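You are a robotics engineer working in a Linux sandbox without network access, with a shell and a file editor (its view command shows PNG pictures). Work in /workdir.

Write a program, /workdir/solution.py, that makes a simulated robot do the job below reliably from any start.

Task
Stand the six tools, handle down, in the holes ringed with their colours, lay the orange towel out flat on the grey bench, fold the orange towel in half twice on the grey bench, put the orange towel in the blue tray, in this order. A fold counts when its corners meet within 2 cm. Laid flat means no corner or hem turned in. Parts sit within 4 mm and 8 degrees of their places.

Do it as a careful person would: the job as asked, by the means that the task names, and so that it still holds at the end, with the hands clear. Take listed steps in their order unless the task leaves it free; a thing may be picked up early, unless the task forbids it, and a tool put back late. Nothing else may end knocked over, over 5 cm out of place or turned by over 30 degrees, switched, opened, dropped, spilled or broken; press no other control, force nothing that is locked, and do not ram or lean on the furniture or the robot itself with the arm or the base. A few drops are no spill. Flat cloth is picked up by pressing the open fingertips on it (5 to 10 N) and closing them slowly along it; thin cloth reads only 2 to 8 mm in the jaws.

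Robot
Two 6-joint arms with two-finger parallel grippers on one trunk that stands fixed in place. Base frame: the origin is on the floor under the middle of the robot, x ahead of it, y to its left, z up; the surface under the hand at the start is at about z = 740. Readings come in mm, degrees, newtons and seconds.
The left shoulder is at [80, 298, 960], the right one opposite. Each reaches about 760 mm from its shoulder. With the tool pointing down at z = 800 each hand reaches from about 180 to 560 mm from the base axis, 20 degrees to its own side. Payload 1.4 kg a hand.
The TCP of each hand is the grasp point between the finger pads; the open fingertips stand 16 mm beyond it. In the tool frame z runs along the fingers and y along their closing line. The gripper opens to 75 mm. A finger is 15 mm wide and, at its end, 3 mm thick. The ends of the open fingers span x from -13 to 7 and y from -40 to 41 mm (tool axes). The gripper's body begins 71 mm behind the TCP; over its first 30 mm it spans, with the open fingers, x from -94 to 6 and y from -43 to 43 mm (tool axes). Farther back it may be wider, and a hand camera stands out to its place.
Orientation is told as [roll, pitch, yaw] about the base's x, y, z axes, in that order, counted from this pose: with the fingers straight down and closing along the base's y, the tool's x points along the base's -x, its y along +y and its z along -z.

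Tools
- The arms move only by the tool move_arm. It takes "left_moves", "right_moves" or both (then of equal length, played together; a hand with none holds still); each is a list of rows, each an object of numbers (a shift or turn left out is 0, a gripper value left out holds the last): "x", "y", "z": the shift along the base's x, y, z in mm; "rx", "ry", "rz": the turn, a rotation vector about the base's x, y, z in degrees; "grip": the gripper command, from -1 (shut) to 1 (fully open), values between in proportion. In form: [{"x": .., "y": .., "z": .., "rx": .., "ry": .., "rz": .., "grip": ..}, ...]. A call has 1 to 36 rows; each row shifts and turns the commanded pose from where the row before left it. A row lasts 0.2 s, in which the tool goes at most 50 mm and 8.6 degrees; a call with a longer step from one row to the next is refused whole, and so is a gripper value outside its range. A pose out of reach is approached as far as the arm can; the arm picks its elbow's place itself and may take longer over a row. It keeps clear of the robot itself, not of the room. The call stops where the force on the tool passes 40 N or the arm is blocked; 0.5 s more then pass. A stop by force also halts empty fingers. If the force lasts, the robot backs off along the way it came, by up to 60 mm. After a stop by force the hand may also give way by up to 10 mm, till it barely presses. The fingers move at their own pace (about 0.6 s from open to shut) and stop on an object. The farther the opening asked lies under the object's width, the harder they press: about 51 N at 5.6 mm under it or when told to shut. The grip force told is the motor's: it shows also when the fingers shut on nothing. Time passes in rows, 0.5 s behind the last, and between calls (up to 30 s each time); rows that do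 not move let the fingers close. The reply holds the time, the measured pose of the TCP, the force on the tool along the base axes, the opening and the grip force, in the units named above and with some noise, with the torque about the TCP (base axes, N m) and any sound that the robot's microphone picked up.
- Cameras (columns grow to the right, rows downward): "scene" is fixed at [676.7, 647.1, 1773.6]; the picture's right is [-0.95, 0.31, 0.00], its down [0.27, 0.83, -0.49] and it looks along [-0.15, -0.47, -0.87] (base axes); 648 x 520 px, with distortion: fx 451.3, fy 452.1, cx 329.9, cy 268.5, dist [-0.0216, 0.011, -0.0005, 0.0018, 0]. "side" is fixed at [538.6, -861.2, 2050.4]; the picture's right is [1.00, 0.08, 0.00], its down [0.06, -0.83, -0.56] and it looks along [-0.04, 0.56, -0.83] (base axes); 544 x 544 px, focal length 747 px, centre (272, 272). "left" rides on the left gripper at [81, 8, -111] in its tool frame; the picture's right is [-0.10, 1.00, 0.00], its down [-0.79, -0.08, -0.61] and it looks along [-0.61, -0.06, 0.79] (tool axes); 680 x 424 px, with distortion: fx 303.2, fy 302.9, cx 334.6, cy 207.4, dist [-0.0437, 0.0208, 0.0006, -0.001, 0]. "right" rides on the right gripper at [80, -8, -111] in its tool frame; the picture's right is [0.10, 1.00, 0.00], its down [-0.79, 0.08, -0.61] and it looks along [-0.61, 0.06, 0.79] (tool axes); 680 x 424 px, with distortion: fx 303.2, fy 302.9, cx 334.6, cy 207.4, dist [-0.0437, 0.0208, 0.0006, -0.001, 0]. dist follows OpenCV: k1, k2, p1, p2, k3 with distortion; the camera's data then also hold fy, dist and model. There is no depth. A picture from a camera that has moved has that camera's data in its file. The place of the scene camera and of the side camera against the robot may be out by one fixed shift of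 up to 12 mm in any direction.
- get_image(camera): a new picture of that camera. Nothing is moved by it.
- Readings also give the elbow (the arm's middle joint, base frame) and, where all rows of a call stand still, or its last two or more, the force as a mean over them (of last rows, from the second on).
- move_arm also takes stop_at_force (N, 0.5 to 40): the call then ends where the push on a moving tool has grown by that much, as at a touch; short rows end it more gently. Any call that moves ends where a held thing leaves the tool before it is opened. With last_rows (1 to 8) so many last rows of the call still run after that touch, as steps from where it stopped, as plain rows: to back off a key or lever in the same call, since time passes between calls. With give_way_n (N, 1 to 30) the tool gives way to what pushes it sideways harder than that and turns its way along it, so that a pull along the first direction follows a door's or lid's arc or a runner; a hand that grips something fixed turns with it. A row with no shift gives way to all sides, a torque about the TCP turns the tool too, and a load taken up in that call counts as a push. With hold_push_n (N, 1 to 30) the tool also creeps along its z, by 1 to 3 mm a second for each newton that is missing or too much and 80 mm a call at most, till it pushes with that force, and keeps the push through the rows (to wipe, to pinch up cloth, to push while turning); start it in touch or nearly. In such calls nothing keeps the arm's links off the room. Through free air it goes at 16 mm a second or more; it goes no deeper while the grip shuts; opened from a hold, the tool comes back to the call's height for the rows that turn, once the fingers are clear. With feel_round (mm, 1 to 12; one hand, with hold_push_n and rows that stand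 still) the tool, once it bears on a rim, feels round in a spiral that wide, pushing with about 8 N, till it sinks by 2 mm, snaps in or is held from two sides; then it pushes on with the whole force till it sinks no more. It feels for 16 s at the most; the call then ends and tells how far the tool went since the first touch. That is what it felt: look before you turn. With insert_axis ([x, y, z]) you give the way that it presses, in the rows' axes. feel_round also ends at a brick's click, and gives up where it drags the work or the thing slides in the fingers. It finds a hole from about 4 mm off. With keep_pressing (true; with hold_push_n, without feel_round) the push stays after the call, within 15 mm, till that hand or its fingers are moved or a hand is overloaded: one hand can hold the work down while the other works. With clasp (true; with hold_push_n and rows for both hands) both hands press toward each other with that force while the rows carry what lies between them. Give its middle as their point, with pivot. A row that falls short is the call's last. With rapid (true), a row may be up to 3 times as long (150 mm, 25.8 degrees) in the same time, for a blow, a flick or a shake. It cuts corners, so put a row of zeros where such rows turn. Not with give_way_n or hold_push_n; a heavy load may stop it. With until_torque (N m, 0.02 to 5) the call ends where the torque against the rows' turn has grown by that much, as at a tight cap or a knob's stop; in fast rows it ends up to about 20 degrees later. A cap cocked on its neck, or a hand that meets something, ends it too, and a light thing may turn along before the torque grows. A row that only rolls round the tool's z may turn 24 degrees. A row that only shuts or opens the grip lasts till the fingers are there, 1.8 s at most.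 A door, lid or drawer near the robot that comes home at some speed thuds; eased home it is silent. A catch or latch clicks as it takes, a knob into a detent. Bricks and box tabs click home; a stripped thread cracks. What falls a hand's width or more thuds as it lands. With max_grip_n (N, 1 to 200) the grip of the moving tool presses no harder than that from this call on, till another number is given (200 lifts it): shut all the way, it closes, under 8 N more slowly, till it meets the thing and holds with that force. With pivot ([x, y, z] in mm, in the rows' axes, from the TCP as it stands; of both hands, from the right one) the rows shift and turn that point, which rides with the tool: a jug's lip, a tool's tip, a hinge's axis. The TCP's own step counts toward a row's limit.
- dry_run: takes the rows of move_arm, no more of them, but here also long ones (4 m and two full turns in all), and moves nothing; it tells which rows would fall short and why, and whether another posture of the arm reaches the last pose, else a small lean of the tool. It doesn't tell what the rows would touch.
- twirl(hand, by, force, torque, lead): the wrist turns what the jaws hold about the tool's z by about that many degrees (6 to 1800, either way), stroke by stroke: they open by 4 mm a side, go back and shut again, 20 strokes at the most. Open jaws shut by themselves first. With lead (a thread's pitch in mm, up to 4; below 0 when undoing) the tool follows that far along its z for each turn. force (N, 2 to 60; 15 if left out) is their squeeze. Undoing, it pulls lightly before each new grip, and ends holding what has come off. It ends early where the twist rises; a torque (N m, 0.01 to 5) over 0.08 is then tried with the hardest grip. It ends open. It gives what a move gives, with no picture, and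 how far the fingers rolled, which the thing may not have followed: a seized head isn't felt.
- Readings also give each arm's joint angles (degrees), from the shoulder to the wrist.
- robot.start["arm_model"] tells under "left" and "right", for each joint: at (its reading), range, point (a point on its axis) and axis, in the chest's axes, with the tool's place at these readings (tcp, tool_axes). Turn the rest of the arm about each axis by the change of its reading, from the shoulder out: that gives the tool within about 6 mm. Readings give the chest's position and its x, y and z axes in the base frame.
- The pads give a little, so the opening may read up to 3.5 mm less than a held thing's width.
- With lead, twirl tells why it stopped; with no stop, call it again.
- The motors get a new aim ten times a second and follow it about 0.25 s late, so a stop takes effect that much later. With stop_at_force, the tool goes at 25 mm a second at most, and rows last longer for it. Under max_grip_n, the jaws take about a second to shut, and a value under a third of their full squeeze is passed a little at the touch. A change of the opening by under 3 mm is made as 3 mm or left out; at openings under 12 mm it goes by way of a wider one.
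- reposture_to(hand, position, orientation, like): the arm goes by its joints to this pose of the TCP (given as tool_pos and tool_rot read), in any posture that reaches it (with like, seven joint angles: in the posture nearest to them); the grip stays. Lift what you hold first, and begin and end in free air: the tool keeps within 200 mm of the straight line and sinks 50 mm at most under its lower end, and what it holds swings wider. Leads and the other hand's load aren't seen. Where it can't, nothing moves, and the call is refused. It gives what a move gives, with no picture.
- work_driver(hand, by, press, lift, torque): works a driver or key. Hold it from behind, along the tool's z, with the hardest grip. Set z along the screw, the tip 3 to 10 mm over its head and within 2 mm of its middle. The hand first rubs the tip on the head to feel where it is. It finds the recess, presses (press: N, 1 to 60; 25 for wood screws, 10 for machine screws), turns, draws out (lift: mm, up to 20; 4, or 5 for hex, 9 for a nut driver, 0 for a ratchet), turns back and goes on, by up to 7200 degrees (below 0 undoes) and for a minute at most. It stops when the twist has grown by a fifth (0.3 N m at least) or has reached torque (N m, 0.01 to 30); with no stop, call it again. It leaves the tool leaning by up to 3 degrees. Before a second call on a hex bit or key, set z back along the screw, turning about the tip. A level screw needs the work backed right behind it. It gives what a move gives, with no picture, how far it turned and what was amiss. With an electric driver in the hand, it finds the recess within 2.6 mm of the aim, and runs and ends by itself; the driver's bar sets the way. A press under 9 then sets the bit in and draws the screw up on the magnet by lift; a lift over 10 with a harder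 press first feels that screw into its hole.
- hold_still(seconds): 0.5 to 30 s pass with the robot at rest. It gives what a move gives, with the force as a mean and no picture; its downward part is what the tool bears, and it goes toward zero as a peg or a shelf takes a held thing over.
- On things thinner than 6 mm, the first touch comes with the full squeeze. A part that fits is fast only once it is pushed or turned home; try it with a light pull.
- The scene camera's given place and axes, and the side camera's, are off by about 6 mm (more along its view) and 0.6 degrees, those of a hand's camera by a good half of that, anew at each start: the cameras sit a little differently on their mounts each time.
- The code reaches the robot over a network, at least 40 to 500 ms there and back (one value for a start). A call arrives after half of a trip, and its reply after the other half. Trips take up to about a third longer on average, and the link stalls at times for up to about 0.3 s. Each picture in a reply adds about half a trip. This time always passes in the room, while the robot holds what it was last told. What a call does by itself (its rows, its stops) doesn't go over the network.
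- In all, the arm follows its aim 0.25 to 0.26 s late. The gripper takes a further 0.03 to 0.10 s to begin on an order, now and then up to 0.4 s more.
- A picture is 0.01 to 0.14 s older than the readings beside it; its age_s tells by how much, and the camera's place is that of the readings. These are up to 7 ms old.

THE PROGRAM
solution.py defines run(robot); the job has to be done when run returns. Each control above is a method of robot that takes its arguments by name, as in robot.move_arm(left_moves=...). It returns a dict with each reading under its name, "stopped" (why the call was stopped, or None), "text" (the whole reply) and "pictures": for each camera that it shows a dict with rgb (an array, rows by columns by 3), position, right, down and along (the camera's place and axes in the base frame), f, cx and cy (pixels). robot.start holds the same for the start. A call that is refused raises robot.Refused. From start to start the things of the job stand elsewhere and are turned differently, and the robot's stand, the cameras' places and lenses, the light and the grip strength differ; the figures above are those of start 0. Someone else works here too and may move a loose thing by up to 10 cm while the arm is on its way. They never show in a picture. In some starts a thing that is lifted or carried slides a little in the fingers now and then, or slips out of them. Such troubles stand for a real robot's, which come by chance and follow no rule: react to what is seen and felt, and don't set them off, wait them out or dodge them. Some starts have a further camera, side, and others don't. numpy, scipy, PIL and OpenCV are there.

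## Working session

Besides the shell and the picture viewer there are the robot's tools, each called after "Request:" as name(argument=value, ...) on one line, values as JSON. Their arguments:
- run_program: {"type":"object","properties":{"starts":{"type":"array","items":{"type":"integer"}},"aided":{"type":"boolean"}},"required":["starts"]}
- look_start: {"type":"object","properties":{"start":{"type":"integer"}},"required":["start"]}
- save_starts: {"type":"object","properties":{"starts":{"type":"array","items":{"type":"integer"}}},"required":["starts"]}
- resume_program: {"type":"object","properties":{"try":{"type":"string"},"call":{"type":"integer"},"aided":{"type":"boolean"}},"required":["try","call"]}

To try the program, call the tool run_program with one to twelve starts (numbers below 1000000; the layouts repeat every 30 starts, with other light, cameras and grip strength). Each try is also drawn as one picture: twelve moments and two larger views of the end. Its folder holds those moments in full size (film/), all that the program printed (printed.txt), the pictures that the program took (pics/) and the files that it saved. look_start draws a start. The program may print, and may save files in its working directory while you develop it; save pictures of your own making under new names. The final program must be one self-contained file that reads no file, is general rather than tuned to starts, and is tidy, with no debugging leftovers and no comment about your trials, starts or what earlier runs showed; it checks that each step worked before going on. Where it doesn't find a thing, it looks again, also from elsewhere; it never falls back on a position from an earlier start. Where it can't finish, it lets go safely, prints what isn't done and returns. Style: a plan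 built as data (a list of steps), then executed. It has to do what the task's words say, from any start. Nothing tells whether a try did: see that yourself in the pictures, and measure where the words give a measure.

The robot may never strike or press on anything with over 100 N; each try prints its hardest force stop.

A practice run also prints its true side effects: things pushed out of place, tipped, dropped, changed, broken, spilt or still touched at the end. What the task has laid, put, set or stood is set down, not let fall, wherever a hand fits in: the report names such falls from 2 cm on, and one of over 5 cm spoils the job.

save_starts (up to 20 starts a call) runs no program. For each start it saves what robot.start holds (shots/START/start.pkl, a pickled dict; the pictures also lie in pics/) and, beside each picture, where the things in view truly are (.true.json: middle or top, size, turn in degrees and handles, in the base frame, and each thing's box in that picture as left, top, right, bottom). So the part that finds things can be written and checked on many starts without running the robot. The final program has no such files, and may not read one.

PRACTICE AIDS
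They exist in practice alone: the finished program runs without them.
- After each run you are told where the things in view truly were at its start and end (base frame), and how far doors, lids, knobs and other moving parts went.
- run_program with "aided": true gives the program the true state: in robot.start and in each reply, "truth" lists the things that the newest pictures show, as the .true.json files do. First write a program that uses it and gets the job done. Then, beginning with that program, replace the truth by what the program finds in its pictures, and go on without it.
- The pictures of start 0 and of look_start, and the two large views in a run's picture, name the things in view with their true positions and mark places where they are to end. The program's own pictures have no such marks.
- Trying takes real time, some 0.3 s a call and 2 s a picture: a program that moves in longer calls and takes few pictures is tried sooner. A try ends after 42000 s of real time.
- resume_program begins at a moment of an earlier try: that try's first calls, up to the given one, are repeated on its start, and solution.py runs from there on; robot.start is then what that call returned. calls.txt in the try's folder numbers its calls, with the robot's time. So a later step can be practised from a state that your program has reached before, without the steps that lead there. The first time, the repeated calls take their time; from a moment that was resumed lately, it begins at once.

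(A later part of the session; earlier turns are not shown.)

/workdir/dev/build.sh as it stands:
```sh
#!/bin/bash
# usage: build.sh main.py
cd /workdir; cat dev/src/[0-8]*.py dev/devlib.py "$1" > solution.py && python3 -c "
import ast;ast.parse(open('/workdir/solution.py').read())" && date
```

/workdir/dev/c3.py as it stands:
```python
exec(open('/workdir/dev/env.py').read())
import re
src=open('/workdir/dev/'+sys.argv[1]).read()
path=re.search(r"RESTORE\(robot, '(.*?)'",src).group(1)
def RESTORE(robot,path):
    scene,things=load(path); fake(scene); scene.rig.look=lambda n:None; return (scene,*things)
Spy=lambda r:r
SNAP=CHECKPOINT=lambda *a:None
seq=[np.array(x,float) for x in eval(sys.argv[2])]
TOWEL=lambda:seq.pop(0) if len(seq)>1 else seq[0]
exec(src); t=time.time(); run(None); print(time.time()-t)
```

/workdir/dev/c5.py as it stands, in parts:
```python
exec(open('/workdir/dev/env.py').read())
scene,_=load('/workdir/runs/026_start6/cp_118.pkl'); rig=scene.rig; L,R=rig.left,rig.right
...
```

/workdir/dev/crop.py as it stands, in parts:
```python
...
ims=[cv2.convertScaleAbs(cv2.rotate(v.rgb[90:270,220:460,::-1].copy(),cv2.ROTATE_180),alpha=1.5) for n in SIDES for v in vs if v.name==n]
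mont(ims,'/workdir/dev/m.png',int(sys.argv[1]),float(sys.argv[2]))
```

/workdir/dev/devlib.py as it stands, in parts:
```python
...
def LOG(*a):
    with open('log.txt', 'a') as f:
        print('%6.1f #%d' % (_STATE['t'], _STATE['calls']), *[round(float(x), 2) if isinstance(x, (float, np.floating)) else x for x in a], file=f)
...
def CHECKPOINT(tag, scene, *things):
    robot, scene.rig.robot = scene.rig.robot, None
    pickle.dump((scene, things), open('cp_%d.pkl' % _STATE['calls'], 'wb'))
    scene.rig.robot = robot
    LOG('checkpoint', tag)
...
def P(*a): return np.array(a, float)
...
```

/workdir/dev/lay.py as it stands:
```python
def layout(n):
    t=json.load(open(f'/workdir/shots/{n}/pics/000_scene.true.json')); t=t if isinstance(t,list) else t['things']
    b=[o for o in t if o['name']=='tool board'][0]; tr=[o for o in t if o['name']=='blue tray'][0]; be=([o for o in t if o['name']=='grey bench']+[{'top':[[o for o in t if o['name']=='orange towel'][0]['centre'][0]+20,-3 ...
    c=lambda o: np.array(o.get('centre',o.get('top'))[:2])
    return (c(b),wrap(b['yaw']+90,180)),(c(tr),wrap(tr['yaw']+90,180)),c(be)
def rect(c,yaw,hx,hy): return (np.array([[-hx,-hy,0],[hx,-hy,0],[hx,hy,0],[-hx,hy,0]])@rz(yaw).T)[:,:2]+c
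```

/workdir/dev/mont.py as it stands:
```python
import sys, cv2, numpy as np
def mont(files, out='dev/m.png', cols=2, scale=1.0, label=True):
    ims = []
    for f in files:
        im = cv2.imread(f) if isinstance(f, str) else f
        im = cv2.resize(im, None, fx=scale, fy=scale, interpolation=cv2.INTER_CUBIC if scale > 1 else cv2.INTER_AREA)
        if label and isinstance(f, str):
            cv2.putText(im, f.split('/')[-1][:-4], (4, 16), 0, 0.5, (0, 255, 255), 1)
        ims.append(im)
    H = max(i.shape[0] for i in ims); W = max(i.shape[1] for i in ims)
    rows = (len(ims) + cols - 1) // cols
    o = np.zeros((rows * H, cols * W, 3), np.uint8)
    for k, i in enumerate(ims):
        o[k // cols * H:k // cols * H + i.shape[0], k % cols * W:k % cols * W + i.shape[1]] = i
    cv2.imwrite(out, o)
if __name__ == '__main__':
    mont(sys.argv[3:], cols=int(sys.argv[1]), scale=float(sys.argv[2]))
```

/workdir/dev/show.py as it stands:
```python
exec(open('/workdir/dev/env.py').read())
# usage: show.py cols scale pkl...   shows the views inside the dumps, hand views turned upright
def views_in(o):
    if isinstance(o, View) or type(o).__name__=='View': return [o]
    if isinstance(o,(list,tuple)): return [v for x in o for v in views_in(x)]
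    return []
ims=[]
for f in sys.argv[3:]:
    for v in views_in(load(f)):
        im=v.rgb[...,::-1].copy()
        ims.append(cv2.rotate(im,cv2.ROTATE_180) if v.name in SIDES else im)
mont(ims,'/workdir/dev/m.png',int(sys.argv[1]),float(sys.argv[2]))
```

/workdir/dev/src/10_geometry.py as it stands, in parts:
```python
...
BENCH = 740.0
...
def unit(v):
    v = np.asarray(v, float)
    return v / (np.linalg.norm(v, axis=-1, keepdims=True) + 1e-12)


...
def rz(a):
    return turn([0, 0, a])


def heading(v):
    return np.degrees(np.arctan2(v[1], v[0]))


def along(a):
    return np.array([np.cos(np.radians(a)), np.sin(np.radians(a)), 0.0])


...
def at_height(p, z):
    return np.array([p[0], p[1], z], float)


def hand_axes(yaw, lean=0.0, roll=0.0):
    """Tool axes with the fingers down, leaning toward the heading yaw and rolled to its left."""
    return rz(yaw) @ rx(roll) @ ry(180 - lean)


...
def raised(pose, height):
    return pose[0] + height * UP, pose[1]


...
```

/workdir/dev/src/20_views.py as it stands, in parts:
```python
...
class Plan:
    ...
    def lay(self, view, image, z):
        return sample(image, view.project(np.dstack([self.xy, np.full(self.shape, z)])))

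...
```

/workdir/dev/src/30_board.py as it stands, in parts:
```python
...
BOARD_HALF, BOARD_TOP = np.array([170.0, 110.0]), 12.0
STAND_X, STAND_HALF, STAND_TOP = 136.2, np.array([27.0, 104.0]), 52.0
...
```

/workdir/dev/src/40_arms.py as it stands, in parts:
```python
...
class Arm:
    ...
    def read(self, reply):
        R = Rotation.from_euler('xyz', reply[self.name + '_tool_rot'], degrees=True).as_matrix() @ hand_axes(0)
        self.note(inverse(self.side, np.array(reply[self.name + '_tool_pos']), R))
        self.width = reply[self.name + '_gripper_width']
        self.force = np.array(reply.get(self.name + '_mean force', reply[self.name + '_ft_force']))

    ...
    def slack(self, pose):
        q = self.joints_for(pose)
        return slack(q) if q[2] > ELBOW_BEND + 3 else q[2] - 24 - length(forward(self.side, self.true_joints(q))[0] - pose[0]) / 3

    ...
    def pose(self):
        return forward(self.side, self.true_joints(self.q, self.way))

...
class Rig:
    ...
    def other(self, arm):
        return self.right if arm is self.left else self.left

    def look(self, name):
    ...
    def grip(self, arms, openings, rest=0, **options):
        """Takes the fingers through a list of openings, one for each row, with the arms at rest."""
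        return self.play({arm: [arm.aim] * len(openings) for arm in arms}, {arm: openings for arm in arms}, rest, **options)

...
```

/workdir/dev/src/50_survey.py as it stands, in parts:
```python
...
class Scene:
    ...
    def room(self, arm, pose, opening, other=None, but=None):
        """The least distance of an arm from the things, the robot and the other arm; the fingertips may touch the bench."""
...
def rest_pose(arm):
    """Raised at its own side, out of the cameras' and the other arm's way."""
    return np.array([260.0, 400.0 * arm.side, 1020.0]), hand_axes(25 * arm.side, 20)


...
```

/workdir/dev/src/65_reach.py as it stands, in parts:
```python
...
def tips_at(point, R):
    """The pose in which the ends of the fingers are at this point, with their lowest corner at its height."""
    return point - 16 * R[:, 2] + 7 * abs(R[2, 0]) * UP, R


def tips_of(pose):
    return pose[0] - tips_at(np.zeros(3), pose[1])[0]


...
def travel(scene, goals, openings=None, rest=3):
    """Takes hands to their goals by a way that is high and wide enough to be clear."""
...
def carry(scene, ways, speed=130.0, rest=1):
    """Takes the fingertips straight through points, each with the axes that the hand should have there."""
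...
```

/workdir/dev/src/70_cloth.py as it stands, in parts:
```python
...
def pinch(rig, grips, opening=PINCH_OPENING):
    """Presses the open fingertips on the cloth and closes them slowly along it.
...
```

```bash
cd /workdir; cat dev/src/60_tools.py; cat dev/t2.py
```

```text
# ---------------------------------------------------------------- standing the tools
# A handle is given as (end, axis): the middle of its free end, and the direction from there to the head.

GRASP_LEAN, GRASP_OPENING, LET_GO_OPENING = 22.0, 34.0, 26.0
# A handle that meets the near rim slides in as the wrist yields, one on the far rim jams: so aim a little short.
HOLE_AIM = np.array([-0.6, 0.0, 0.0])


def handle_in(frame, handle):
    return frame[0] + frame[1] @ handle[0], frame[1] @ handle[1]


def handle_scores(views, colour, ends, axes, first=2.0):
    """For each of many handles, how well the views show its colour on it, from first on, and none around it: 1 at best."""
    s = np.arange(first, HANDLE_LENGTH - 1, 3.0)
    total = count = 0
    for view in views:
        mask = cv2.GaussianBlur(colour_mask(view, colour).astype(np.float32), (0, 0), 0.8)
        side = unit(np.cross(axes, ends - view.pose[0]))[:, None]

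        def amount(image, stations, offsets):
            return sum(sample(image, view.project(ends[:, None] + stations[:, None] * axes[:, None] + o * side)).sum(1) for o in offsets) / len(offsets)

        shown = amount(view.free, s, (-3.5, 0, 3.5))
        beyond = np.array([-3.0, -6, -9, HANDLE_LENGTH + 4, HANDLE_LENGTH + 8])[0 if first < 5 else 3:]
        total = total + 1.5 * amount(mask, s, (-3.5, 0, 3.5)) - 0.5 * shown - amount(mask, s, (-10, 10)) - amount(mask, beyond, (0,))
        count = count + shown
    return total / max(count.max(), 8)


def fit_handle(views, colour, handle, frame, spread, with_end=True):
    """Fits a handle to the edges in the views; spread tells its freedom in the frame's axes. Also tells the share of edges that agree."""
    middle = handle[0] + HANDLE_LENGTH / 2 * handle[1]

    def trial(x):
        axis = turn(frame @ x[3:]) @ handle[1]
        return middle + frame @ x[:3] - HANDLE_LENGTH / 2 * axis, axis

    def edges_in(view, x):
        outline = Outline()
        outline.handle(*trial(x), view.pose[0], colour, 20, with_end)
        return outline.arrays()

    x = np.zeros(6)
    for reach in (7, 4, 3, 2):
        matches = [match_edges(view, view.pose, edges_in(view, x), reach, reach > 2) for view in views]

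        def misfit(y):
            across = np.concatenate([((view.project(edges_in(view, y)[0][found]) - uv) * normal).sum(1)
                                     for view, (uv, normal, found) in zip(views, matches)]) / max(reach / 5, 0.5)
            return np.concatenate([np.sign(across) * np.sqrt(np.log1p(across ** 2)), y / spread])

        solved = least_squares(misfit, x, method='lm', max_nfev=60)
        x = solved.x
    in_view = sum(view.sees(edges_in(view, x)[0]).sum() for view in views)
    return trial(x), (abs(solved.fun[:-6]) < 1.3).sum() / max(in_view, 20)


def lying_handle(views, colour, middle, yaw):
    """The handle that lies near this middle and heading, from two views or more, with its score."""
    rng = np.random.default_rng(0)
    mean, spread = np.array([*middle, yaw, 0.0]), np.array([9, 9, 12, 6, 7.0])
    for _ in range(6):
        x = mean + spread * rng.standard_normal((1200, 5))
        axes = np.column_stack([np.cos(np.radians(x[:, 3])), np.sin(np.radians(x[:, 3])), np.tan(np.radians(x[:, 4]))])
        axes = unit(axes)
        scores = handle_scores(views, colour, x[:, :3] - HANDLE_LENGTH / 2 * axes, axes)
        elite = x[np.argsort(scores)[-40:]]
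        mean, spread = elite.mean(0), 1.3 * elite.std(0) + 0.2
    k = scores.argmax()
    middle, axis = x[k, :3], axes[k]

    def head_shows(way):
        line = middle + np.outer(np.arange(4.0, 32, 2) + HANDLE_LENGTH / 2, way)
        side = 17 * unit(np.cross(way, UP))
        shown = [sample(v.lab, v.project(np.array([line - side / 6, line, line + side / 6, line - side, line + side]))) for v in views]
        return np.mean([length(s[:3, None] - s[None, 3:]).min(1).mean() for s in shown])

    axis = max((axis, -axis), key=head_shows)
    return fit_handle(views, colour, (middle - HANDLE_LENGTH / 2 * axis, axis), np.eye(3), np.full(6, 3.0))[0], scores[k]


def find_fixtures(scene):
    """Looks for the stand and the board anew; returns the views."""
    rig, board, stand = scene.rig, scene.board, scene.stand
    withdraw(rig)
    views = [rig.look(name) for name in rig.fixed]
    found = set()
    for fixture, shift, swerve in ((stand, 0, 20), (board, 0, -20), (stand, -90, 40), (stand, 90, -30)):
        if fixture not in found:
            view = look_at(rig, rig.left, fixture.to_base(fixture.middle + [0, shift, 0]), 360, swerve)
            if view:
                views.append(view)
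                if stand.anchor(view, [level_pose(*search_stand(view, stand.rings))]):
                    found.add(stand)
                if board.anchor(view, [stand.pose, level_pose(*search_board(view)[:2])]):
                    found.add(board)
    if stand not in found:
        raise Failure('the stand is not in view')
    return views


def find_tool(scene, colour, views):
    """Finds a tool that is not where it was, first roughly by the given views and then from close by."""
    rig, board = scene.rig, scene.board
    board.lying.pop(colour, None)
    plan = Plan((120, -200), (860, 560), 4.0)
    for further in ((), ((350, 50), (600, 50), (350, 430), (600, 430))):
        views = views + [view for xy in further for view in [look_at(rig, rig.left, at_height(xy, BENCH), 400)] if view]
        marks = [[(s, 0, 0) for s in np.linspace(-48, 48, 13)]]
        layers = {z: standing_out(plan, views, [colour], z, 1.0) for z in (7, 19, 31, 43)}
        for _ in range(3):
            (score, xy, yaw), z = max(((best_match(plan, [layer], marks, range(0, 180, 8)), z) for z, layer in layers.items()), key=lambda b: b[0][0])
            middle = at_height(xy, BENCH + z)
            close = [view for swerve in (-40, 40) for view in [look_at(rig, rig.left, middle, 270, swerve)] if view]
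            if len(close) == 2:
                handle, score = lying_handle(close, colour, middle, yaw)
                LOG('  candidate', middle, yaw, score, handle[0], handle[1] * 57.3)
                if score > 0.5:
                    board.lying[colour] = handle_in(undo(board.pose), handle)
                    return
            for layer in layers.values():
                layer[length(plan.xy - xy) < 40] = 0
    raise Failure('it is nowhere to be seen')


def plan_grasp(scene, colour, handle, stations):
    """The hand's pose that takes this handle with most room and reach, with the camera toward the handle's end; or None."""
    end, axis = handle
    level = along(heading(axis))
    points = np.vstack([gripper_points(GRASP_OPENING), gripper_points(2 * HANDLE_RADIUS)])
    best = (-4.0, None)
    for roll in (0, -8, 8, -16, 16, -24, 24, -34, 34):
        tilt = swing_onto(level, axis) @ turn(roll * level)
        R = tilt @ hand_axes(heading(axis), -GRASP_LEAN)
        for station in stations:
            for height in (4, 7, 10, 12):
                pose = end + station * axis + height * tilt @ UP, R
                reach = min(scene.rig.left.slack(raised(pose, up)) for up in (0, 60))
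                if reach > 2:
                    room = scene.clearance(pose[0] + points @ R.T, but=colour)
                    merit = min(room, 3.5) + 0.2 * min(reach, 10) - 0.03 * abs(roll) - 0.3 * height + 0.06 * (station - stations[0])
                    best = max(best, (merit, pose, room, reach, roll, station, height), key=lambda b: b[0])
    LOG('  grasp', best[0], *best[2:])
    return best[1]


def holds_tool(arm):
    return 7 < arm.width < 16


def take_tool(scene, colour):
    """Picks up a lying tool; returns its handle in the hand's frame."""
    rig, board, arm = scene.rig, scene.board, scene.rig.left
    end, axis = handle = handle_in(board.pose, board.lying[colour])
    grasp = (plan_grasp(scene, colour, handle, (50, 56, 62, 68))
             or plan_grasp(scene, colour, (end + HANDLE_LENGTH * axis, -axis), (48, 54, 60)))
    if grasp is None:
        raise Failure('the hand cannot get at it')
    held = handle_in(undo(grasp), handle)
    hover = raised(grasp, 55)
    above = at_height(hover[0], max(hover[0][2] + 40, min(arm.pose[0][2], BENCH + 170))), hover[1]
    rig.move({arm: [above], rig.right: [rest_pose(rig.right)]}, straight=False, openings={arm: GRASP_OPENING}, rest=0)
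    rig.move({arm: [hover]}, rest=3)
    view = rig.look('left')
    if abs(board.lying[colour][0] - board.in_notch(colour)[0]).max() < 8:
        handle = handle_in(board.anchor(view) or board.pose, board.lying[colour])
    seen, share = fit_handle([view], colour, handle, rz(heading(axis)), np.array([8, 3, 0.5, 0.3, 0.3, 2.0]))
    score = handle_scores([view], colour, seen[0][None], seen[1][None])[0]
    LOG('  lying', seen[0] - handle[0], seen[1] * 57.3, share, score)
    if share < 0.6 or score < 0.35:
        raise Failure('it has moved')
    R = swing_onto(axis, seen[1]) @ grasp[1]
    grasp = seen[0] - R @ held[0], R
    rig.move({arm: [raised(grasp, 25)]}, speed=90, rest=2)
    rig.settle({arm: raised(grasp, 25)}, 2.0, weights=(1, 1, 0.4))
    rig.move({arm: [grasp]}, speed=50, rest=2)
    LOG('  settled', rig.settle({arm: grasp}, 1.3), arm.pose[0] - grasp[0])
    rig.grip([arm], [24, 16, 0], rest=2)
    end, axis = handle_in(undo(arm.pose), seen)
    del board.lying[colour]
    rig.move({arm: [raised(grasp, 25)]}, speed=60, rest=0)
    if not holds_tool(arm):
        raise Failure('it is not in the fingers')
    return end * [1, 0, 1], unit(axis * [1, 0, 1])


def lay_tool_back(scene, colour, held):
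    """Lays the held tool into its notch and lets go."""
    rig, board, arm = scene.rig, scene.board, scene.rig.left
    end, axis = handle_in(board.pose, board.in_notch(colour))
    R = hand_axes(heading(axis) + (180 if held[1][0] > 0 else 0), -GRASP_LEAN)
    R = swing_onto(R @ held[1], axis) @ R
    R = max((turn(roll * axis) @ R for roll in (0, -12, 12, -24, 24)), key=lambda R: min(arm.slack((end - R @ held[0], R)), 8))
    goal = end + 2 * UP - R @ held[0], R
    rig.move({arm: [raised(arm.pose, max(BENCH + 150 - arm.pose[0][2], 0)), raised(goal, 110)]}, straight=False, rest=0)
    for height in (25, 0):
        rig.move({arm: [raised(goal, height)]}, speed=70, rest=2)
        rig.settle({arm: raised(goal, height)}, 2.0, tries=2)
    rig.grip([arm], [18, GRASP_OPENING], rest=2)
    rig.move({arm: [raised(goal, 70)]})
    board.lying[colour] = board.in_notch(colour)


def watching_pose(scene, colour):
    """Where the right hand sees a hole from the side, past the tools that stand."""
    stand, arm = scene.stand, scene.rig.right
    target, R = stand.to_base(stand.hole(colour) + 20 * UP), hand_axes(stand.yaw + 58, 50)
    poses = [(target - distance * R @ unit([-0.43, 0, 0.9]) - R @ arm.mount()[0], R) for distance in range(300, 520, 20)]
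    return next((pose for pose in poses if arm.slack(pose) > 5), rest_pose(arm))


def upright_pose(held, end):
    """The hand's pose, in the stand's frame, that holds the tool upright with its handle's end at this place."""
    R = hand_axes(0, 90 - GRASP_LEAN)
    R = swing_onto(R @ held[1], UP) @ R
    return end - R @ held[0], R


def measure_held(scene, colour, held):
    """Looks at the held tool with both hands; returns its handle in the hand's frame, and the stand's frame if the left hand saw it."""
    rig, stand, arm = scene.rig, scene.stand, scene.rig.left
    views = [rig.look('right'), rig.look('left')]
    if not holds_tool(arm):
        raise Failure('it has slipped out of the fingers')
    DUMP('held', ([copy.deepcopy(v) for v in views], stand, held, colour, arm))
    aside = stand.anchor(views[0])
    if aside is None:
        raise Failure('the stand has moved')
    frame = stand.anchor(views[1])
    views[0].pose = chain(frame or aside, chain(undo(aside), views[0].pose))
    parts = [arm.pose[0] + part @ arm.pose[1].T for part in gripper_parts(arm.width + 2)]
    ring = stand.to_base([stand.hole(colour) + (RING_RADIUS + 1) * along(a) for a in range(0, 360, 30)])
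    views[0].hide(parts + [ring])
    views[1].hide([np.vstack(parts[3:6] + parts[8:11]), ring])
    slips = np.array([(angle, slide) for angle in range(-30, 31, 2) for slide in range(-30, 31, 2)])
    ends, axes = np.array([handle_in((arm.pose[0], arm.pose[1] @ ry(a)), (held[0] + s * held[1], held[1])) for a, s in slips]).transpose(1, 0, 2)
    scores = handle_scores(views, colour, ends, axes) - 0.002 * abs(slips).sum(1)
    k = scores.argmax()
    seen, share = fit_handle(views, colour, (ends[k], axes[k]), arm.pose[1], np.array([3, 1.5, 3, 1.5, 4, 1.5]))
    found = handle_in(undo(arm.pose), seen)
    over = handle_in(undo(frame or aside), seen)
    LOG('  measured', scores[k], share, found[0], found[1] * 57.3, 'over hole', over[0] - stand.hole(colour), over[1] * 57.3, frame is None)
    if scores[k] < 0.25:
        raise Failure('it does not sit in the fingers as it should')
    return found, frame


def aim_at_hole(scene, colour, held):
    """Looks and corrects until the handle's end is just over its hole."""
    rig, stand, arm = scene.rig, scene.stand, scene.rig.left
    aim = stand.hole(colour) + HOLE_AIM
    for attempt in range(7):
        held, seen = measure_held(scene, colour, held)
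        frame = seen or stand.pose
        end, axis = handle_in(undo(frame), handle_in(arm.pose, held))
        miss = end - aim
        near = length(axis[:2]) < 0.04 and miss[2] < 12
        if seen and near and abs(miss[0]) < 1.8 + 0.1 * attempt and abs(miss[1]) < 1.0 + 0.1 * attempt:
            break
        goal = chain(frame, upright_pose(held, aim + 6 * UP))
        fine = near and length(miss[:2]) < 5
        if not fine:
            rig.move({arm: [raised(goal, max(miss[2] - 14, 0)), goal]}, speed=50, rest=2)
        rig.settle({arm: goal}, 0.7 if fine else 1.0, held[0], (1, 1, 0.4), swing=not fine)
    return held, frame


def lower_into_hole(scene, colour, held, frame):
    """Lowers the handle to the bottom of the hole, as far as the hand has room; tells whether it went in."""
    rig, arm = scene.rig, scene.rig.left
    aim, above = scene.stand.hole(colour) + HOLE_AIM, arm.pose

    def miss():
        return handle_in(undo(frame), handle_in(arm.pose, held))[0] - aim

    def pose_at(ahead, depth):
        return above[0] + frame[1] @ [ahead - first[0], 0, -depth - first[2]], above[1]

    first = miss()
    for ahead, depth in ((0, 8), (-3, 9), (0, 13)):
        rig.move({arm: [pose_at(ahead, depth)]}, speed=25, rest=2)
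        LOG('  down', depth, miss(), arm.force)
        if miss()[2] < -5.5:
            break
    else:
        rig.move({arm: [raised(above, 3)]}, speed=40, rest=2)
        return False
    points = gripper_points(LET_GO_OPENING) @ above[1].T
    deepest = next((d for d in np.arange(HOLE_DEPTH - 1, 18, -1) if scene.clearance(pose_at(0, d)[0] + points) > 2.5), 18)
    for depth in (17, deepest):
        rig.move({arm: [pose_at(0.4, depth)]}, speed=25, rest=2)
    LOG('  down', depth, miss(), arm.force)
    return miss()[2] < -12


def put_in_hole(scene, colour, held):
    """Turns the held tool upright, sets it down in its hole, and backs away."""
    rig, stand, arm = scene.rig, scene.stand, scene.rig.left
    hole, watch = stand.hole(colour), watching_pose(scene, colour)
    rig.move({arm: [raised(arm.pose, max(BENCH + 115 - arm.pose[0][2], 0))] + [stand.placed(upright_pose(held, hole + way)) for way in ([-65, 0, 50], 25 * UP)],
              rig.right: [rig.right.pose, pose_between(rig.right.pose, watch, 0.6), watch]}, speed=120, rest=3)
    for _ in range(4):
        held, frame = aim_at_hole(scene, colour, held)
        if lower_into_hole(scene, colour, held, frame):
            break
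    else:
        raise Failure('it does not go into its hole')
    rig.grip([arm], [17, LET_GO_OPENING], rest=2)
    (p, R), back = arm.pose, -along(stand.yaw)
    rig.move({arm: [(p + 35 * back + 16 * UP, R), (p + 70 * back + 70 * UP, R)]}, speed=70, rest=1)


def stands_in_hole(scene, colour, view):
    frame = scene.stand.anchor(view)
    if frame is None:
        return False
    end, axis = handle_in(frame, scene.stand.in_hole(colour))
    axes = unit(axis + [(x, y, 0) for x in (-0.03, 0, 0.03) for y in (-0.03, 0, 0.03)])
    score = handle_scores([view], colour, np.tile(end, (len(axes), 1)), axes, HOLE_DEPTH + 4).max()
    LOG('  STANDS', colour, score, [(o['tilt'], o['foot_top_z'][0]) for n, o in _STATE['truth'].items() if n.startswith(colour + ' ') and 'tray' not in n])
    return score > 0.5


def stand_tool(scene, colour):
    """Stands one tool in its hole, looking for things anew whenever they are not as expected."""
    rig, arm = scene.rig, scene.rig.left
    held = trouble = None
    for attempt in range(6):
        try:
            if trouble:
                views = find_fixtures(scene)
                if held and not holds_tool(arm):
                    held = None
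                if held and attempt >= 3:
                    held = lay_tool_back(scene, colour, held)
                if not held:
                    rig.move({arm: [rest_pose(arm)], rig.right: [watching_pose(scene, colour)]}, straight=False, openings={arm: FULL_OPENING}, rest=3)
                    if stands_in_hole(scene, colour, rig.look('right')):
                        break
                    rig.move({rig.right: [rest_pose(rig.right)]}, straight=False)
                    find_tool(scene, colour, views)
            held = held or take_tool(scene, colour)
            if held[1][0] > 0:
                held = lay_tool_back(scene, colour, held)
                held = take_tool(scene, colour)
            put_in_hole(scene, colour, held)
            held = None
            if stands_in_hole(scene, colour, rig.look('right')):
                break
            raise Failure('it does not stand in its hole')
        except Failure as failure:
            trouble = failure
            LOG('TROUBLE', colour, failure)
    else:
        if held and holds_tool(arm):
            lay_tool_back(scene, colour, held)
        raise trouble
    scene.stand.filled.add(colour)

def run(robot):
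    robot = Spy(robot)
    scene = Scene(robot); rig = scene.rig
    survey(scene)
    CHECKPOINT('surveyed', scene)
    for colour in ('green', 'purple', 'yellow', 'black', 'blue', 'red'):
        LOG(colour)
        try:
            stand_tool(scene, colour)
        except Failure as e:
            LOG('FAILED', colour, e)
            CHECKPOINT('failed', scene)
            return
    withdraw(rig)
    rig.grip([rig.left], [75], rest=3)
    CHECKPOINT('tools', scene)
    DUMP('top', [rig.look(n) for n in rig.fixed])
```

View /workdir/start0/pics/000_scene.png

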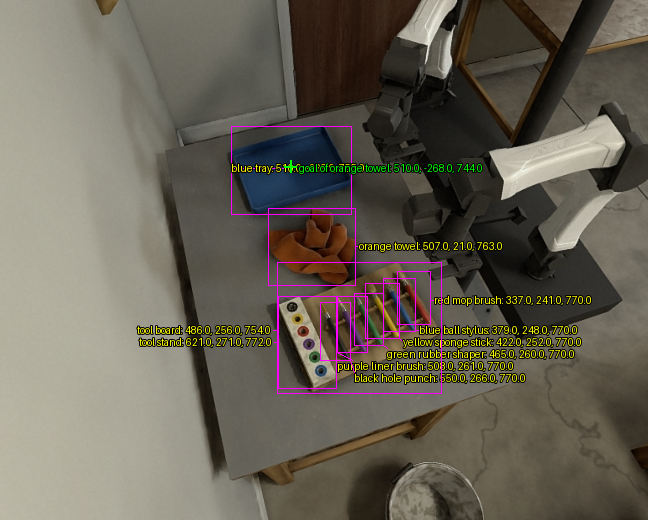

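```bash
cd /workdir; sed -n 1,30p dev/src/30_board.py; cat > dev/d1.py <<'E'
exec(open('/workdir/dev/env.py').read()); exec(open('/workdir/dev/lay.py').read())
ims=[]
for n in range(20):
    (b,by),(t,ty),be=layout(n)
    im=np.full((330,380,3),255,np.uint8)
    f=lambda p:np.round(np.c_[190-np.atleast_2d(p)[:,1]/3,320-np.atleast_2d(p)[:,0]/3]).astype(np.int32)
    cv2.polylines(im,[f(rect(be,0,325,485))],True,(120,120,120))
    cv2.polylines(im,[f(rect(b,by,*BOARD_HALF))],True,(0,120,160))
    cv2.polylines(im,[f(rect(b+STAND_X*along(by)[:2],by,*STAND_HALF))],True,(0,0,0))
    cv2.polylines(im,[f(rect(t,ty,150,120))],True,(255,0,0))
    cv2.polylines(im,[f(rect(np.zeros(2),0,168,435))],True,(0,0,0))
    cv2.polylines(im,[f(rect(np.array([450,-20]),0,202,146))],True,(0,128,255))
    cv2.putText(im,str(n),(5,20),0,0.6,(0,0,0)); ims.append(im)
    print(n,b,round(by),t,round(ty),be)
mont(ims,'/workdir/dev/m.png',5,1.0)
E
python3 dev/d1.py
```

```text
# ---------------------------------------------------------------- the tool board
# The board's frame lies on the bench under its middle, x toward the stand, y toward the handles' ends.

BOARD_HALF, BOARD_TOP = np.array([170.0, 110.0]), 12.0
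STAND_X, STAND_HALF, STAND_TOP = 136.2, np.array([27.0, 104.0]), 52.0
RING_PITCH, RING_RADIUS, HOLE_DEPTH = 34.0, 13.1, 32.0
NOTCH_X, NOTCH_Z = -149.8 + 43.0 * np.arange(6), 30.4
HANDLE_RADIUS, HANDLE_LENGTH, HANDLE_END_Y = 6.5, 110.0, 80.0
TOOL_LENGTH, HEAD_RADIUS, END_RADIUS = 155.0, 11.0, 4.0
RAIL_Y, RAIL_TOP = (-12.0, 60.0), 28.0
# Direction in Lab space in which each colour stands out from wood, stone and bench.
CONTRAST = {'red': (0, 1, 0), 'yellow': (0.2, 0, 1), 'green': (0, -1, 0), 'blue': (0, 0, -1), 'purple': (0, 0.6, -0.8),
            'black': (-0.6, 0, -0.8), 'wood': (0, 0, 1), 'stone': (1, 0, 0)}
COLOURS = ('red', 'blue', 'yellow', 'green', 'purple', 'black')


def hole_place(index):
    return np.array([STAND_X, (index - 2.5) * RING_PITCH, STAND_TOP])


def board_outline(grow=0.0):
    return np.array([[-1, -1, 0], [1, -1, 0], [1, 1, 0], [-1, 1, 0]]) * np.append(BOARD_HALF + grow, 0)


class Outline:
    """Model edges: points, tangents, the direction into the thing, and its colour contrast."""

    def __init__(self):
0 [486. 256.] 6 [ 510. -268.] 3 [530.  15.]
1 [491. 231.] -9 [ 501. -352.] 1 [530. -35.]
2 [396. 255.] -3 [ 507. -406.] -2 [530. -85.]
3 [392. 251.] -8 [ 564. -375.] -2 [480. -85.]
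4 [480. 339.] 3 [ 431. -328.] 4 [530.  15.]
5 [365. 245.] -3 [ 373. -318.] -5 [480.  15.]
6 [466. 312.] -6 [ 511. -317.] -1 [480.  15.]
7 [446. 272.] 8 [ 352. -332.] -9 [480. -35.]
8 [435. 248.] -20 [ 479. -308.] -4 [530. -35.]
9 [502. 260.] 20 [ 441. -336.] 11 [530. -35.]
10 [423. 340.] 3 [ 413. -296.] 17 [480.  15.]
11 [454. 262.] -7 [ 579. -314.] 5 [526. -30.]
12 [395. 256.] 1 [ 420. -250.] 5 [480.  15.]
13 [428. 307.] -13 [ 449. -284.] -5 [480.  15.]
14 [405. 276.] 1 [ 301. -385.] -10 [430. -85.]
15 [402. 300.] 3 [ 591. -343.] 3 [530. -35.]
16 [499. 267.] -2 [ 421. -303.] 2 [580.  15.]
17 [361. 252.] -2 [ 383. -399.] -12 [480. -85.]
18 [437. 238.] -7 [ 564. -353.] 8 [530. -35.]
19 [514. 240.] 7 [ 410. -327.] 15 [530. -35.]
```

View /workdir/dev/m.png

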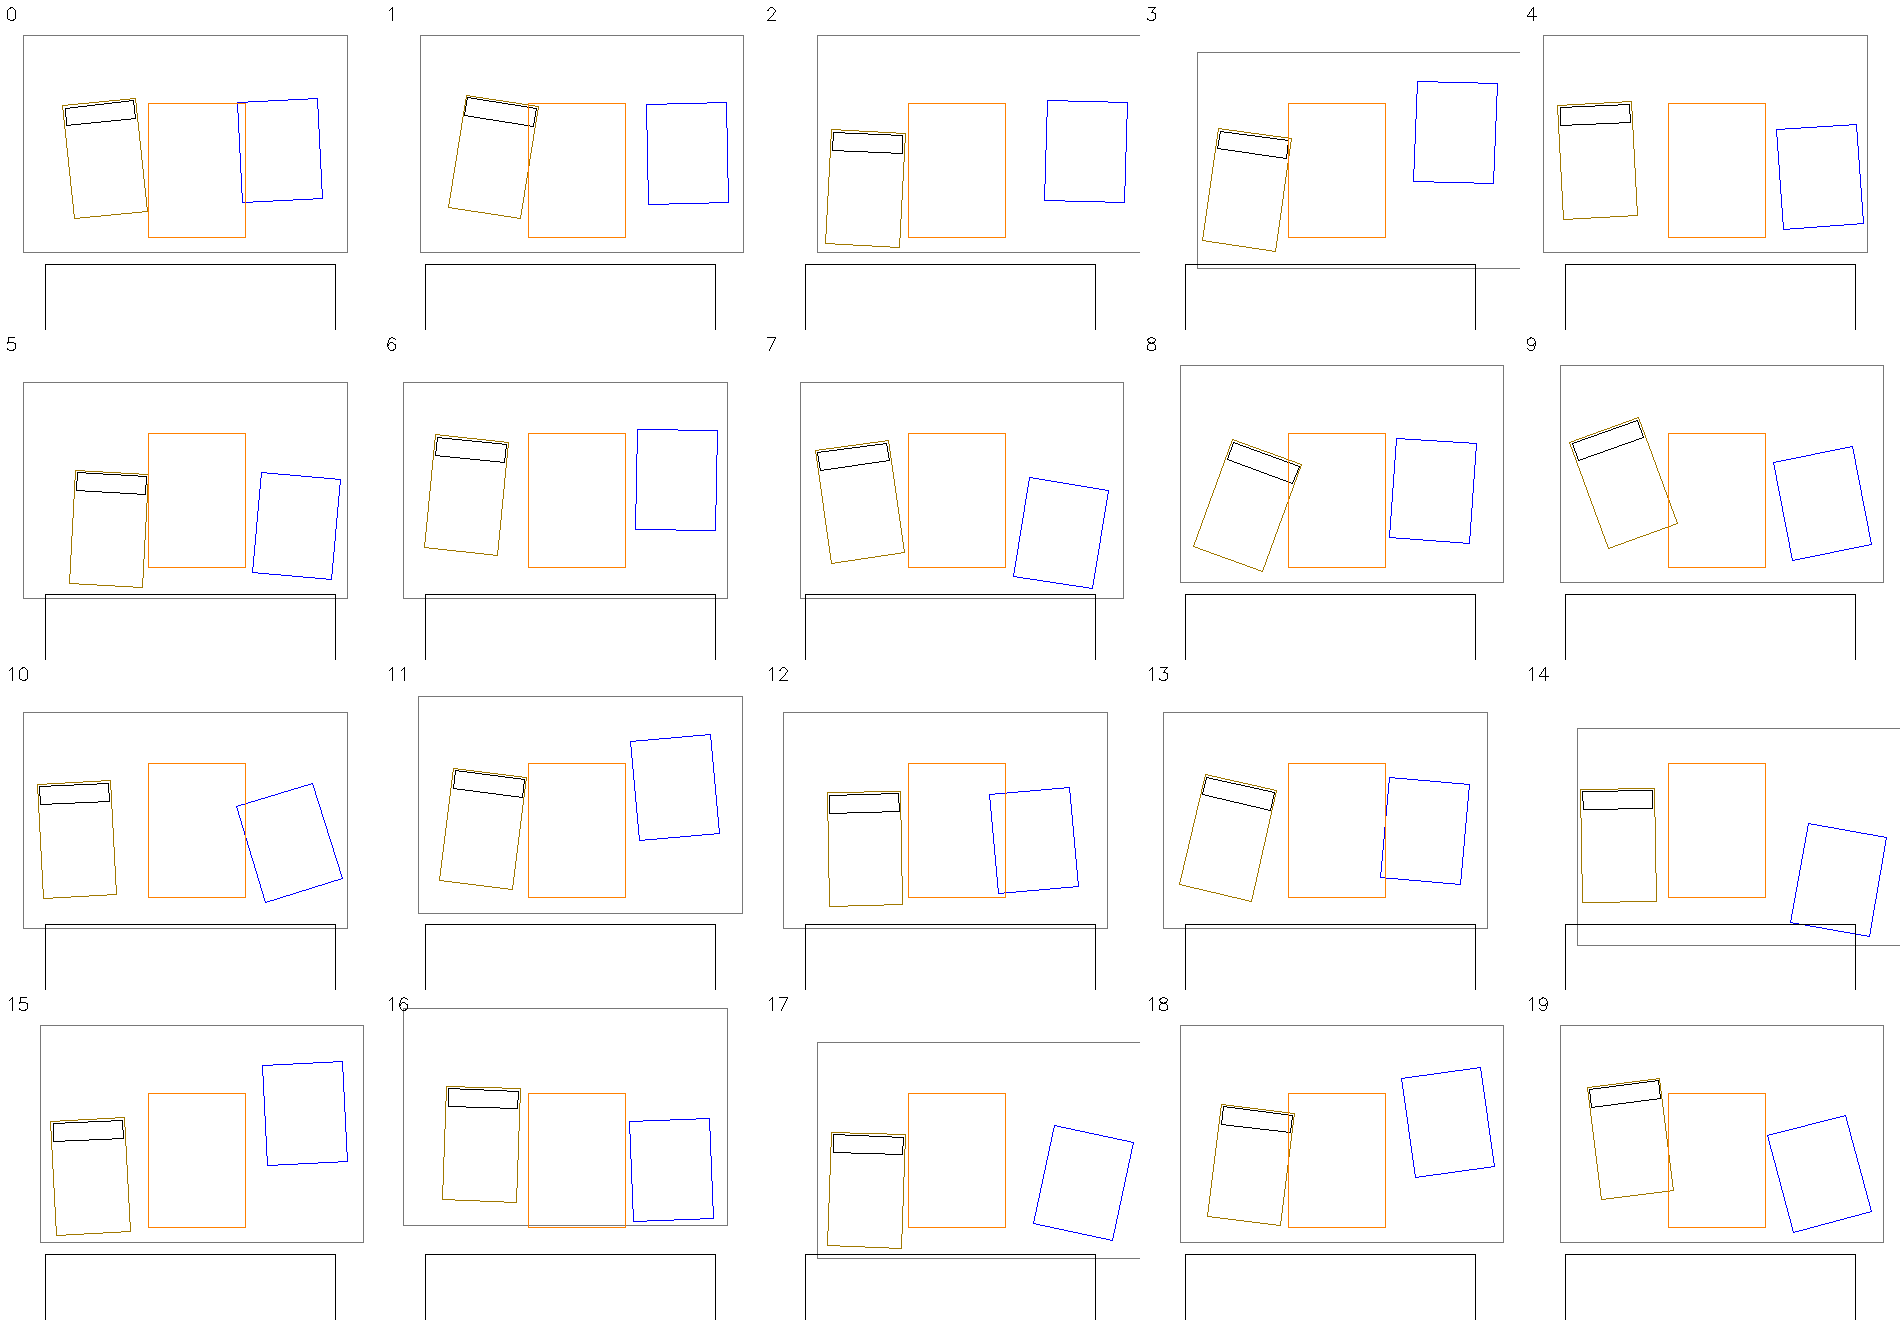

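```bash
cd /workdir; cat > dev/t4.py <<'E'

def off(scene, arms, opening=35):
    scene.rig.grip(arms, [opening], rest=1)
    carry(scene, {a: [(tips_of(a.pose) + [0, 0, 70], a.pose[1])] for a in arms}, rest=2)
def ridge(scene, gap, way, axes, **k):
    "way: (x, y, z, heading from the right hand to the left); axes at heading 0"
    return carry(scene, {a: [(P(x, y, z) + a.side * gap / 2 * along(h), rz(h) @ axes[a]) for x, y, z, h in way] for a in axes}, **k)
def drag(spine, h, profile):
    return [(*(spine + s * along(h - 90))[:2], BENCH + z, h) for s, z in profile]
def run(robot):
    robot = Spy(robot)
    scene, = RESTORE(robot, '/workdir/runs/022_start6/cp_98.pkl'); rig = scene.rig; L, R = rig.left, rig.right
    rig.look('scene'); c = TOWEL()
    a, b = at_height((c[0] + c[3]) / 2, BENCH), at_height((c[1] + c[2]) / 2, BENCH)
    u = unit(a - b); y = heading(u); m = (a + b) / 2 + 6 * along(y - 90); gap = 210
    axes = {L: hand_axes(180, 14), R: hand_axes(0, 14)}
    grips = {k: (tips_at(m + k.side * gap / 2 * u, rz(y) @ axes[k]), np.zeros(3)) for k in axes}
    LOG([(k.slack(p), scene.room(k, p, 60, grips[rig.other(k)][0])) for k, (p, _) in grips.items()])
    travel(scene, {a: raised(p, 50) for a, (p, _) in grips.items()}, openings={L: 60, R: 60})
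    pinch(rig, grips, 60)
    SNAP(rig, 'shut', ['left'])
    h = 130; spine = P(345, -72, 0)
    ridge(scene, gap, [(m[0], m[1], 955, y)] + drag(spine, h, [(245, 215)]), axes, speed=110, rest=4)
    SNAP(rig, 'hang', ['scene', 'side'])
    CHECKPOINT('hang', scene)
    ridge(scene, gap, drag(spine, h, [(232, 182), (138, 132), (30, 28), (0, 14)]), axes, speed=100, rest=2)
    off(scene, [L, R], 45)
    SNAP(rig, 'half', ['scene', 'side'])
    CHECKPOINT('half', scene)
    c = TOWEL()
    u = unit((c[0] + c[3] - c[1] - c[2]) * [1, 1, 0]); y = heading(u) - 90; gap = 164
    m = at_height(c.mean(0) - 99 * along(y), BENCH) - 4 * u
    axes = {L: hand_axes(180, 18), R: hand_axes(0, 26)}
    grips = {k: (tips_at(m + k.side * gap / 2 * along(y), rz(y) @ axes[k]), np.zeros(3)) for k in axes}
    LOG(m, y, [(k.slack(p), scene.room(k, p, 70, grips[rig.other(k)][0])) for k, (p, _) in grips.items()])
    travel(scene, {a: raised(p, 50) for a, (p, _) in grips.items()}, openings={L: 70, R: 70})
    pinch(rig, grips, 70)
    SNAP(rig, 'shut', ['left', 'right'])
    h = 90; spine = P(330, -20, 0); axes = {L: hand_axes(180, 22), R: hand_axes(0, 22)}
    ridge(scene, gap, [(m[0], m[1], 900, y)] + drag(spine, h, [(200, 160)]), axes, speed=110, rest=4)
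    SNAP(rig, 'hang', ['scene', 'side'])
    CHECKPOINT('hang', scene)
    ridge(scene, gap, drag(spine, h, [(190, 128), (110, 85), (35, 30), (0, 18)]), axes, speed=90, rest=2)
    SNAP(rig, 'down', ['scene', 'left', 'right'])
    CHECKPOINT('down', scene)
    off(scene, [L, R], 45)
    travel(scene, {L: rest_pose(L), R: tips_at(P(450, -100, 870), hand_axes(20, 0))})
    SNAP(rig, 'quarter', ['scene', 'right'])
    CHECKPOINT('quarter', scene)
E
python3 dev/c3.py t4.py "[[(246,138,742),(264,-150,742),(679,-123,742),(648,172,742)],[(405,170,742),(592,-54,742),(592,-54,746),(405,170,746)]]" && dev/build.sh dev/t4.py
```

```text
[(np.float64(50.74550077880169), np.float64(35.90094187221189)), (np.float64(43.86636200473238), np.float64(35.90094187221189))]
   travel 70 0 24.14 42.14
  shut [-8.8  2.6 -9.9] [-0.1 -0.3 -1.8] 4 [ -7.6  -5.6 -11.2] [ 0.5 -0.5 -1.6] 4
   carry {'l': '-85/13/38/58 -85/13/24/56 -85/14/7/59 -67/14/12/48 -50/14/15/41', 'r': '94/13/31/58 94/13/17/56 95/18/16/58 115/28/30/48 134/39/15/42'}
   carry {'l': '-50/13/20/43 -50/14/24/44 -50/14/40/51 -50/14/53/54 -50/14/56/38 -50/14/55/13', 'r': '134/35/15/44 133/32/15/44 130/14/12/51 130/14/11/54 130/14/9/41 130/14/8/21'}
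   carry {'l': '-50/14/53/55', 'r': '129/14/8/53'}
[425.1  -8.5 740. ] 39.86 [(np.float64(5.085418337717087), np.float64(35.189091102920656)), (np.float64(45.47458041252594), np.float64(33.255379713069146))]
   travel 200 100 18.43 36.43
  shut [ -6.7   2.8 -13.3] [-0.1 -0.3 -1.8] 4 [-10.7 -10.2  -9.2] [ 0.5 -0.5 -1.6] 4
   carry {'l': '-125/20/10/36 -126/22/10/26 -116/23/11/21 -91/26/24/47', 'r': '39/22/52/29 39/22/47/24 64/22/36/21 91/26/26/47'}
   carry {'l': '-90/22/14/35 -90/22/41/35 -90/22/59/35 -90/22/50/35', 'r': '90/22/17/35 90/22/42/35 90/22/53/35 90/22/44/35'}
   carry {'l': '-90/21/54/35', 'r': '89/22/50/35'}
   travel 70 0 17.24 35.24
3.638343334197998
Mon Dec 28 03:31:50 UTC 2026
```

Request:
resume_program(try="runs/022_start6", call=98, aided=true)

```text
start 6: the program ran to its end; ended at 236 s after 35 calls; force stops 0; side effects: none; picture: runs/029_start6/film.png
truly, at the start (base frame, mm): tool stand middle [601.0, 297.0, 772.0], turned -96.0 degrees; red mop brush middle [318.0, 330.0, 770.0], turned -6.0 degrees; blue ball stylus middle [361.0, 327.0, 770.0], turned -6.0 degrees; yellow sponge stick middle [403.0, 322.0, 770.0], turned -6.0 degrees; green rubber shaper middle [447.0, 320.0, 770.0], turned -6.0 degrees; purple liner brush middle [489.0, 312.0, 770.0], turned -6.0 degrees; black hole punch middle [532.0, 307.0, 770.0], turned -6.0 degrees; orange towel middle [459.0, 23.0, 762.0], its own corners [[385.0, 69.0, 743.0], [453.0, -39.0, 745.0], [578.0, -75.0, 747.0], [444.0, 84.0, 764.0]], 30% lying open; grey bench top [480.0, 15.0, 740.0], turned -90.0 degrees; blue tray top [511.0, -317.0, 744.0], turned -91.0 degrees; tool board middle [466.0, 312.0, 754.0], turned -96.0 degrees
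truly, at the end (base frame, mm): tool stand middle [601.0, 297.0, 772.0], turned -96.0 degrees; red mop brush middle [318.0, 330.0, 770.0], turned -6.0 degrees; blue ball stylus middle [361.0, 327.0, 770.0], turned -6.0 degrees; yellow sponge stick middle [403.0, 322.0, 770.0], turned -6.0 degrees; green rubber shaper middle [447.0, 320.0, 770.0], turned -6.0 degrees; purple liner brush middle [489.0, 312.0, 770.0], turned -6.0 degrees; black hole punch middle [532.0, 307.0, 770.0], turned -6.0 degrees; orange towel middle [387.0, -19.0, 754.0], its own corners [[480.0, 62.0, 745.0], [459.0, 69.0, 759.0], [460.0, 71.0, 765.0], [416.0, 73.0, 743.0]], 28% lying open; grey bench top [480.0, 15.0, 740.0], turned -90.0 degrees; blue tray top [511.0, -317.0, 744.0], turned -91.0 degrees; blue tray middle [511.0, -317.0, 755.0], turned -91.0 degrees; tool board middle [466.0, 312.0, 754.0], turned -96.0 degrees
```

```bash
cd /workdir; cut -c1-330 runs/029_start6/log.txt; ls runs/029_start6; python3 dev/show.py 3 0.9 runs/029_start6/d*.pkl
```

```text
 173.0 #99 [(np.float64(50.74550077880169), np.float64(35.90094187221189)), (np.float64(43.86636200473238), np.float64(35.90094187221189))]
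 173.0 #99    travel 70 0 24.14 42.14
 187.4 #105   shut [ 5.6 -4.5  3.5] [-1.5 -0.1  6.5] 4.4 [-1.7  0.5 -1.7] [-2.9  0.3  3.8] 3.8
 187.4 #106 SNAP 1 shut [[274, 143, 743], [289, -150, 750], [659, -125, 743], [626, 170, 747]] 0.9 764.0 {}
 187.4 #106    carry {'l': '-85/14/31/51 -85/14/7/59 -67/14/12/48 -50/14/15/41', 'r': '95/13/24/51 95/18/16/58 115/28/30/48 134/39/15/42'}
 193.1 #109 SNAP 2 hang [[395, 155, 777], [612, -37, 761], [620, -32, 765], [448, 200, 776]] 0.11 964.0 {}
 193.1 #109 checkpoint hang
 193.1 #109    carry {'l': '-50/14/24/44 -50/14/40/51 -50/14/53/54 -50/14/56/38 -50/14/55/13', 'r': '133/32/15/44 130/14/12/51 130/14/11/54 130/14/9/41 130/14/8/21'}
 199.7 #111    carry {'l': '-49/14/54/51', 'r': '130/14/7/51'}
 201.3 #114 SNAP 3 half [[367, 155, 743], [576, -55, 743], [582, -51, 747], [373, 159, 750]] 0.51 765.0 {}
 201.3 #114 checkpoint half
 201.3 #114 [407.2 -20.7 740. ] 44.86 [(np.float64(12.353484748334793), np.float64(35.189091102920656)), (np.float64(40.080328555160435), np.float64(33.255379713069146))]
 201.3 #114    travel 200 100 18.42 36.42
 215.9 #119   shut [ 4.3 -2.8  3.7] [-2.3  0.5  9.8] 9.0 [0.7 6.5 1. ] [-1.5 -1.6  4.8] 7.1
 215.9 #121 SNAP 4 shut [[389, 145, 743], [560, -29, 743], [565, -26, 748], [400, 143, 750]] 0.42 777.0 {}
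 215.9 #121    carry {'l': '-135/19/10/32 -136/21/9/32 -114/24/16/24 -91/26/24/47', 'r': '45/24/48/32 44/21/47/32 67/22/36/24 91/26/26/47'}
 221.6 #124 SNAP 5 hang [[529, 65, 751], [534, 71, 787], [555, 77, 797], [506, 83, 780]] 0.1 934.0 {}
 221.6 #124 checkpoint hang
 221.6 #124    carry {'l': '-90/21/14/35 -90/22/41/35 -90/22/59/35 -90/22/50/35', 'r': '90/22/17/35 90/22/42/35 90/22/53/35 90/22/44/35'}
 227.0 #128 SNAP 6 down [[473, 65, 745], [452, 71, 760], [454, 73, 765], [410, 75, 743]] 0.24 789.0 {}
 227.0 #128 checkpoint down
 228.6 #129    carry {'l': '-90/22/55/30', 'r': '89/22/50/30'}
 230.3 #130    travel 70 0 10.66 28.66
 235.6 #133 SNAP 7 quarter [[480, 62, 745], [459, 69, 759], [460, 71, 765], [416, 73, 743]] 0.28 776.0 {}
 235.6 #133 checkpoint quarter
calls.txt
cp_109.pkl
cp_114.pkl
cp_124.pkl
cp_128.pkl
cp_133.pkl
d001_shut.pkl
d002_hang.pkl
d003_half.pkl
d004_shut.pkl
d005_hang.pkl
d006_down.pkl
d007_quarter.pkl
film
film.png
log.txt
pics
printed.txt
solution.py
```

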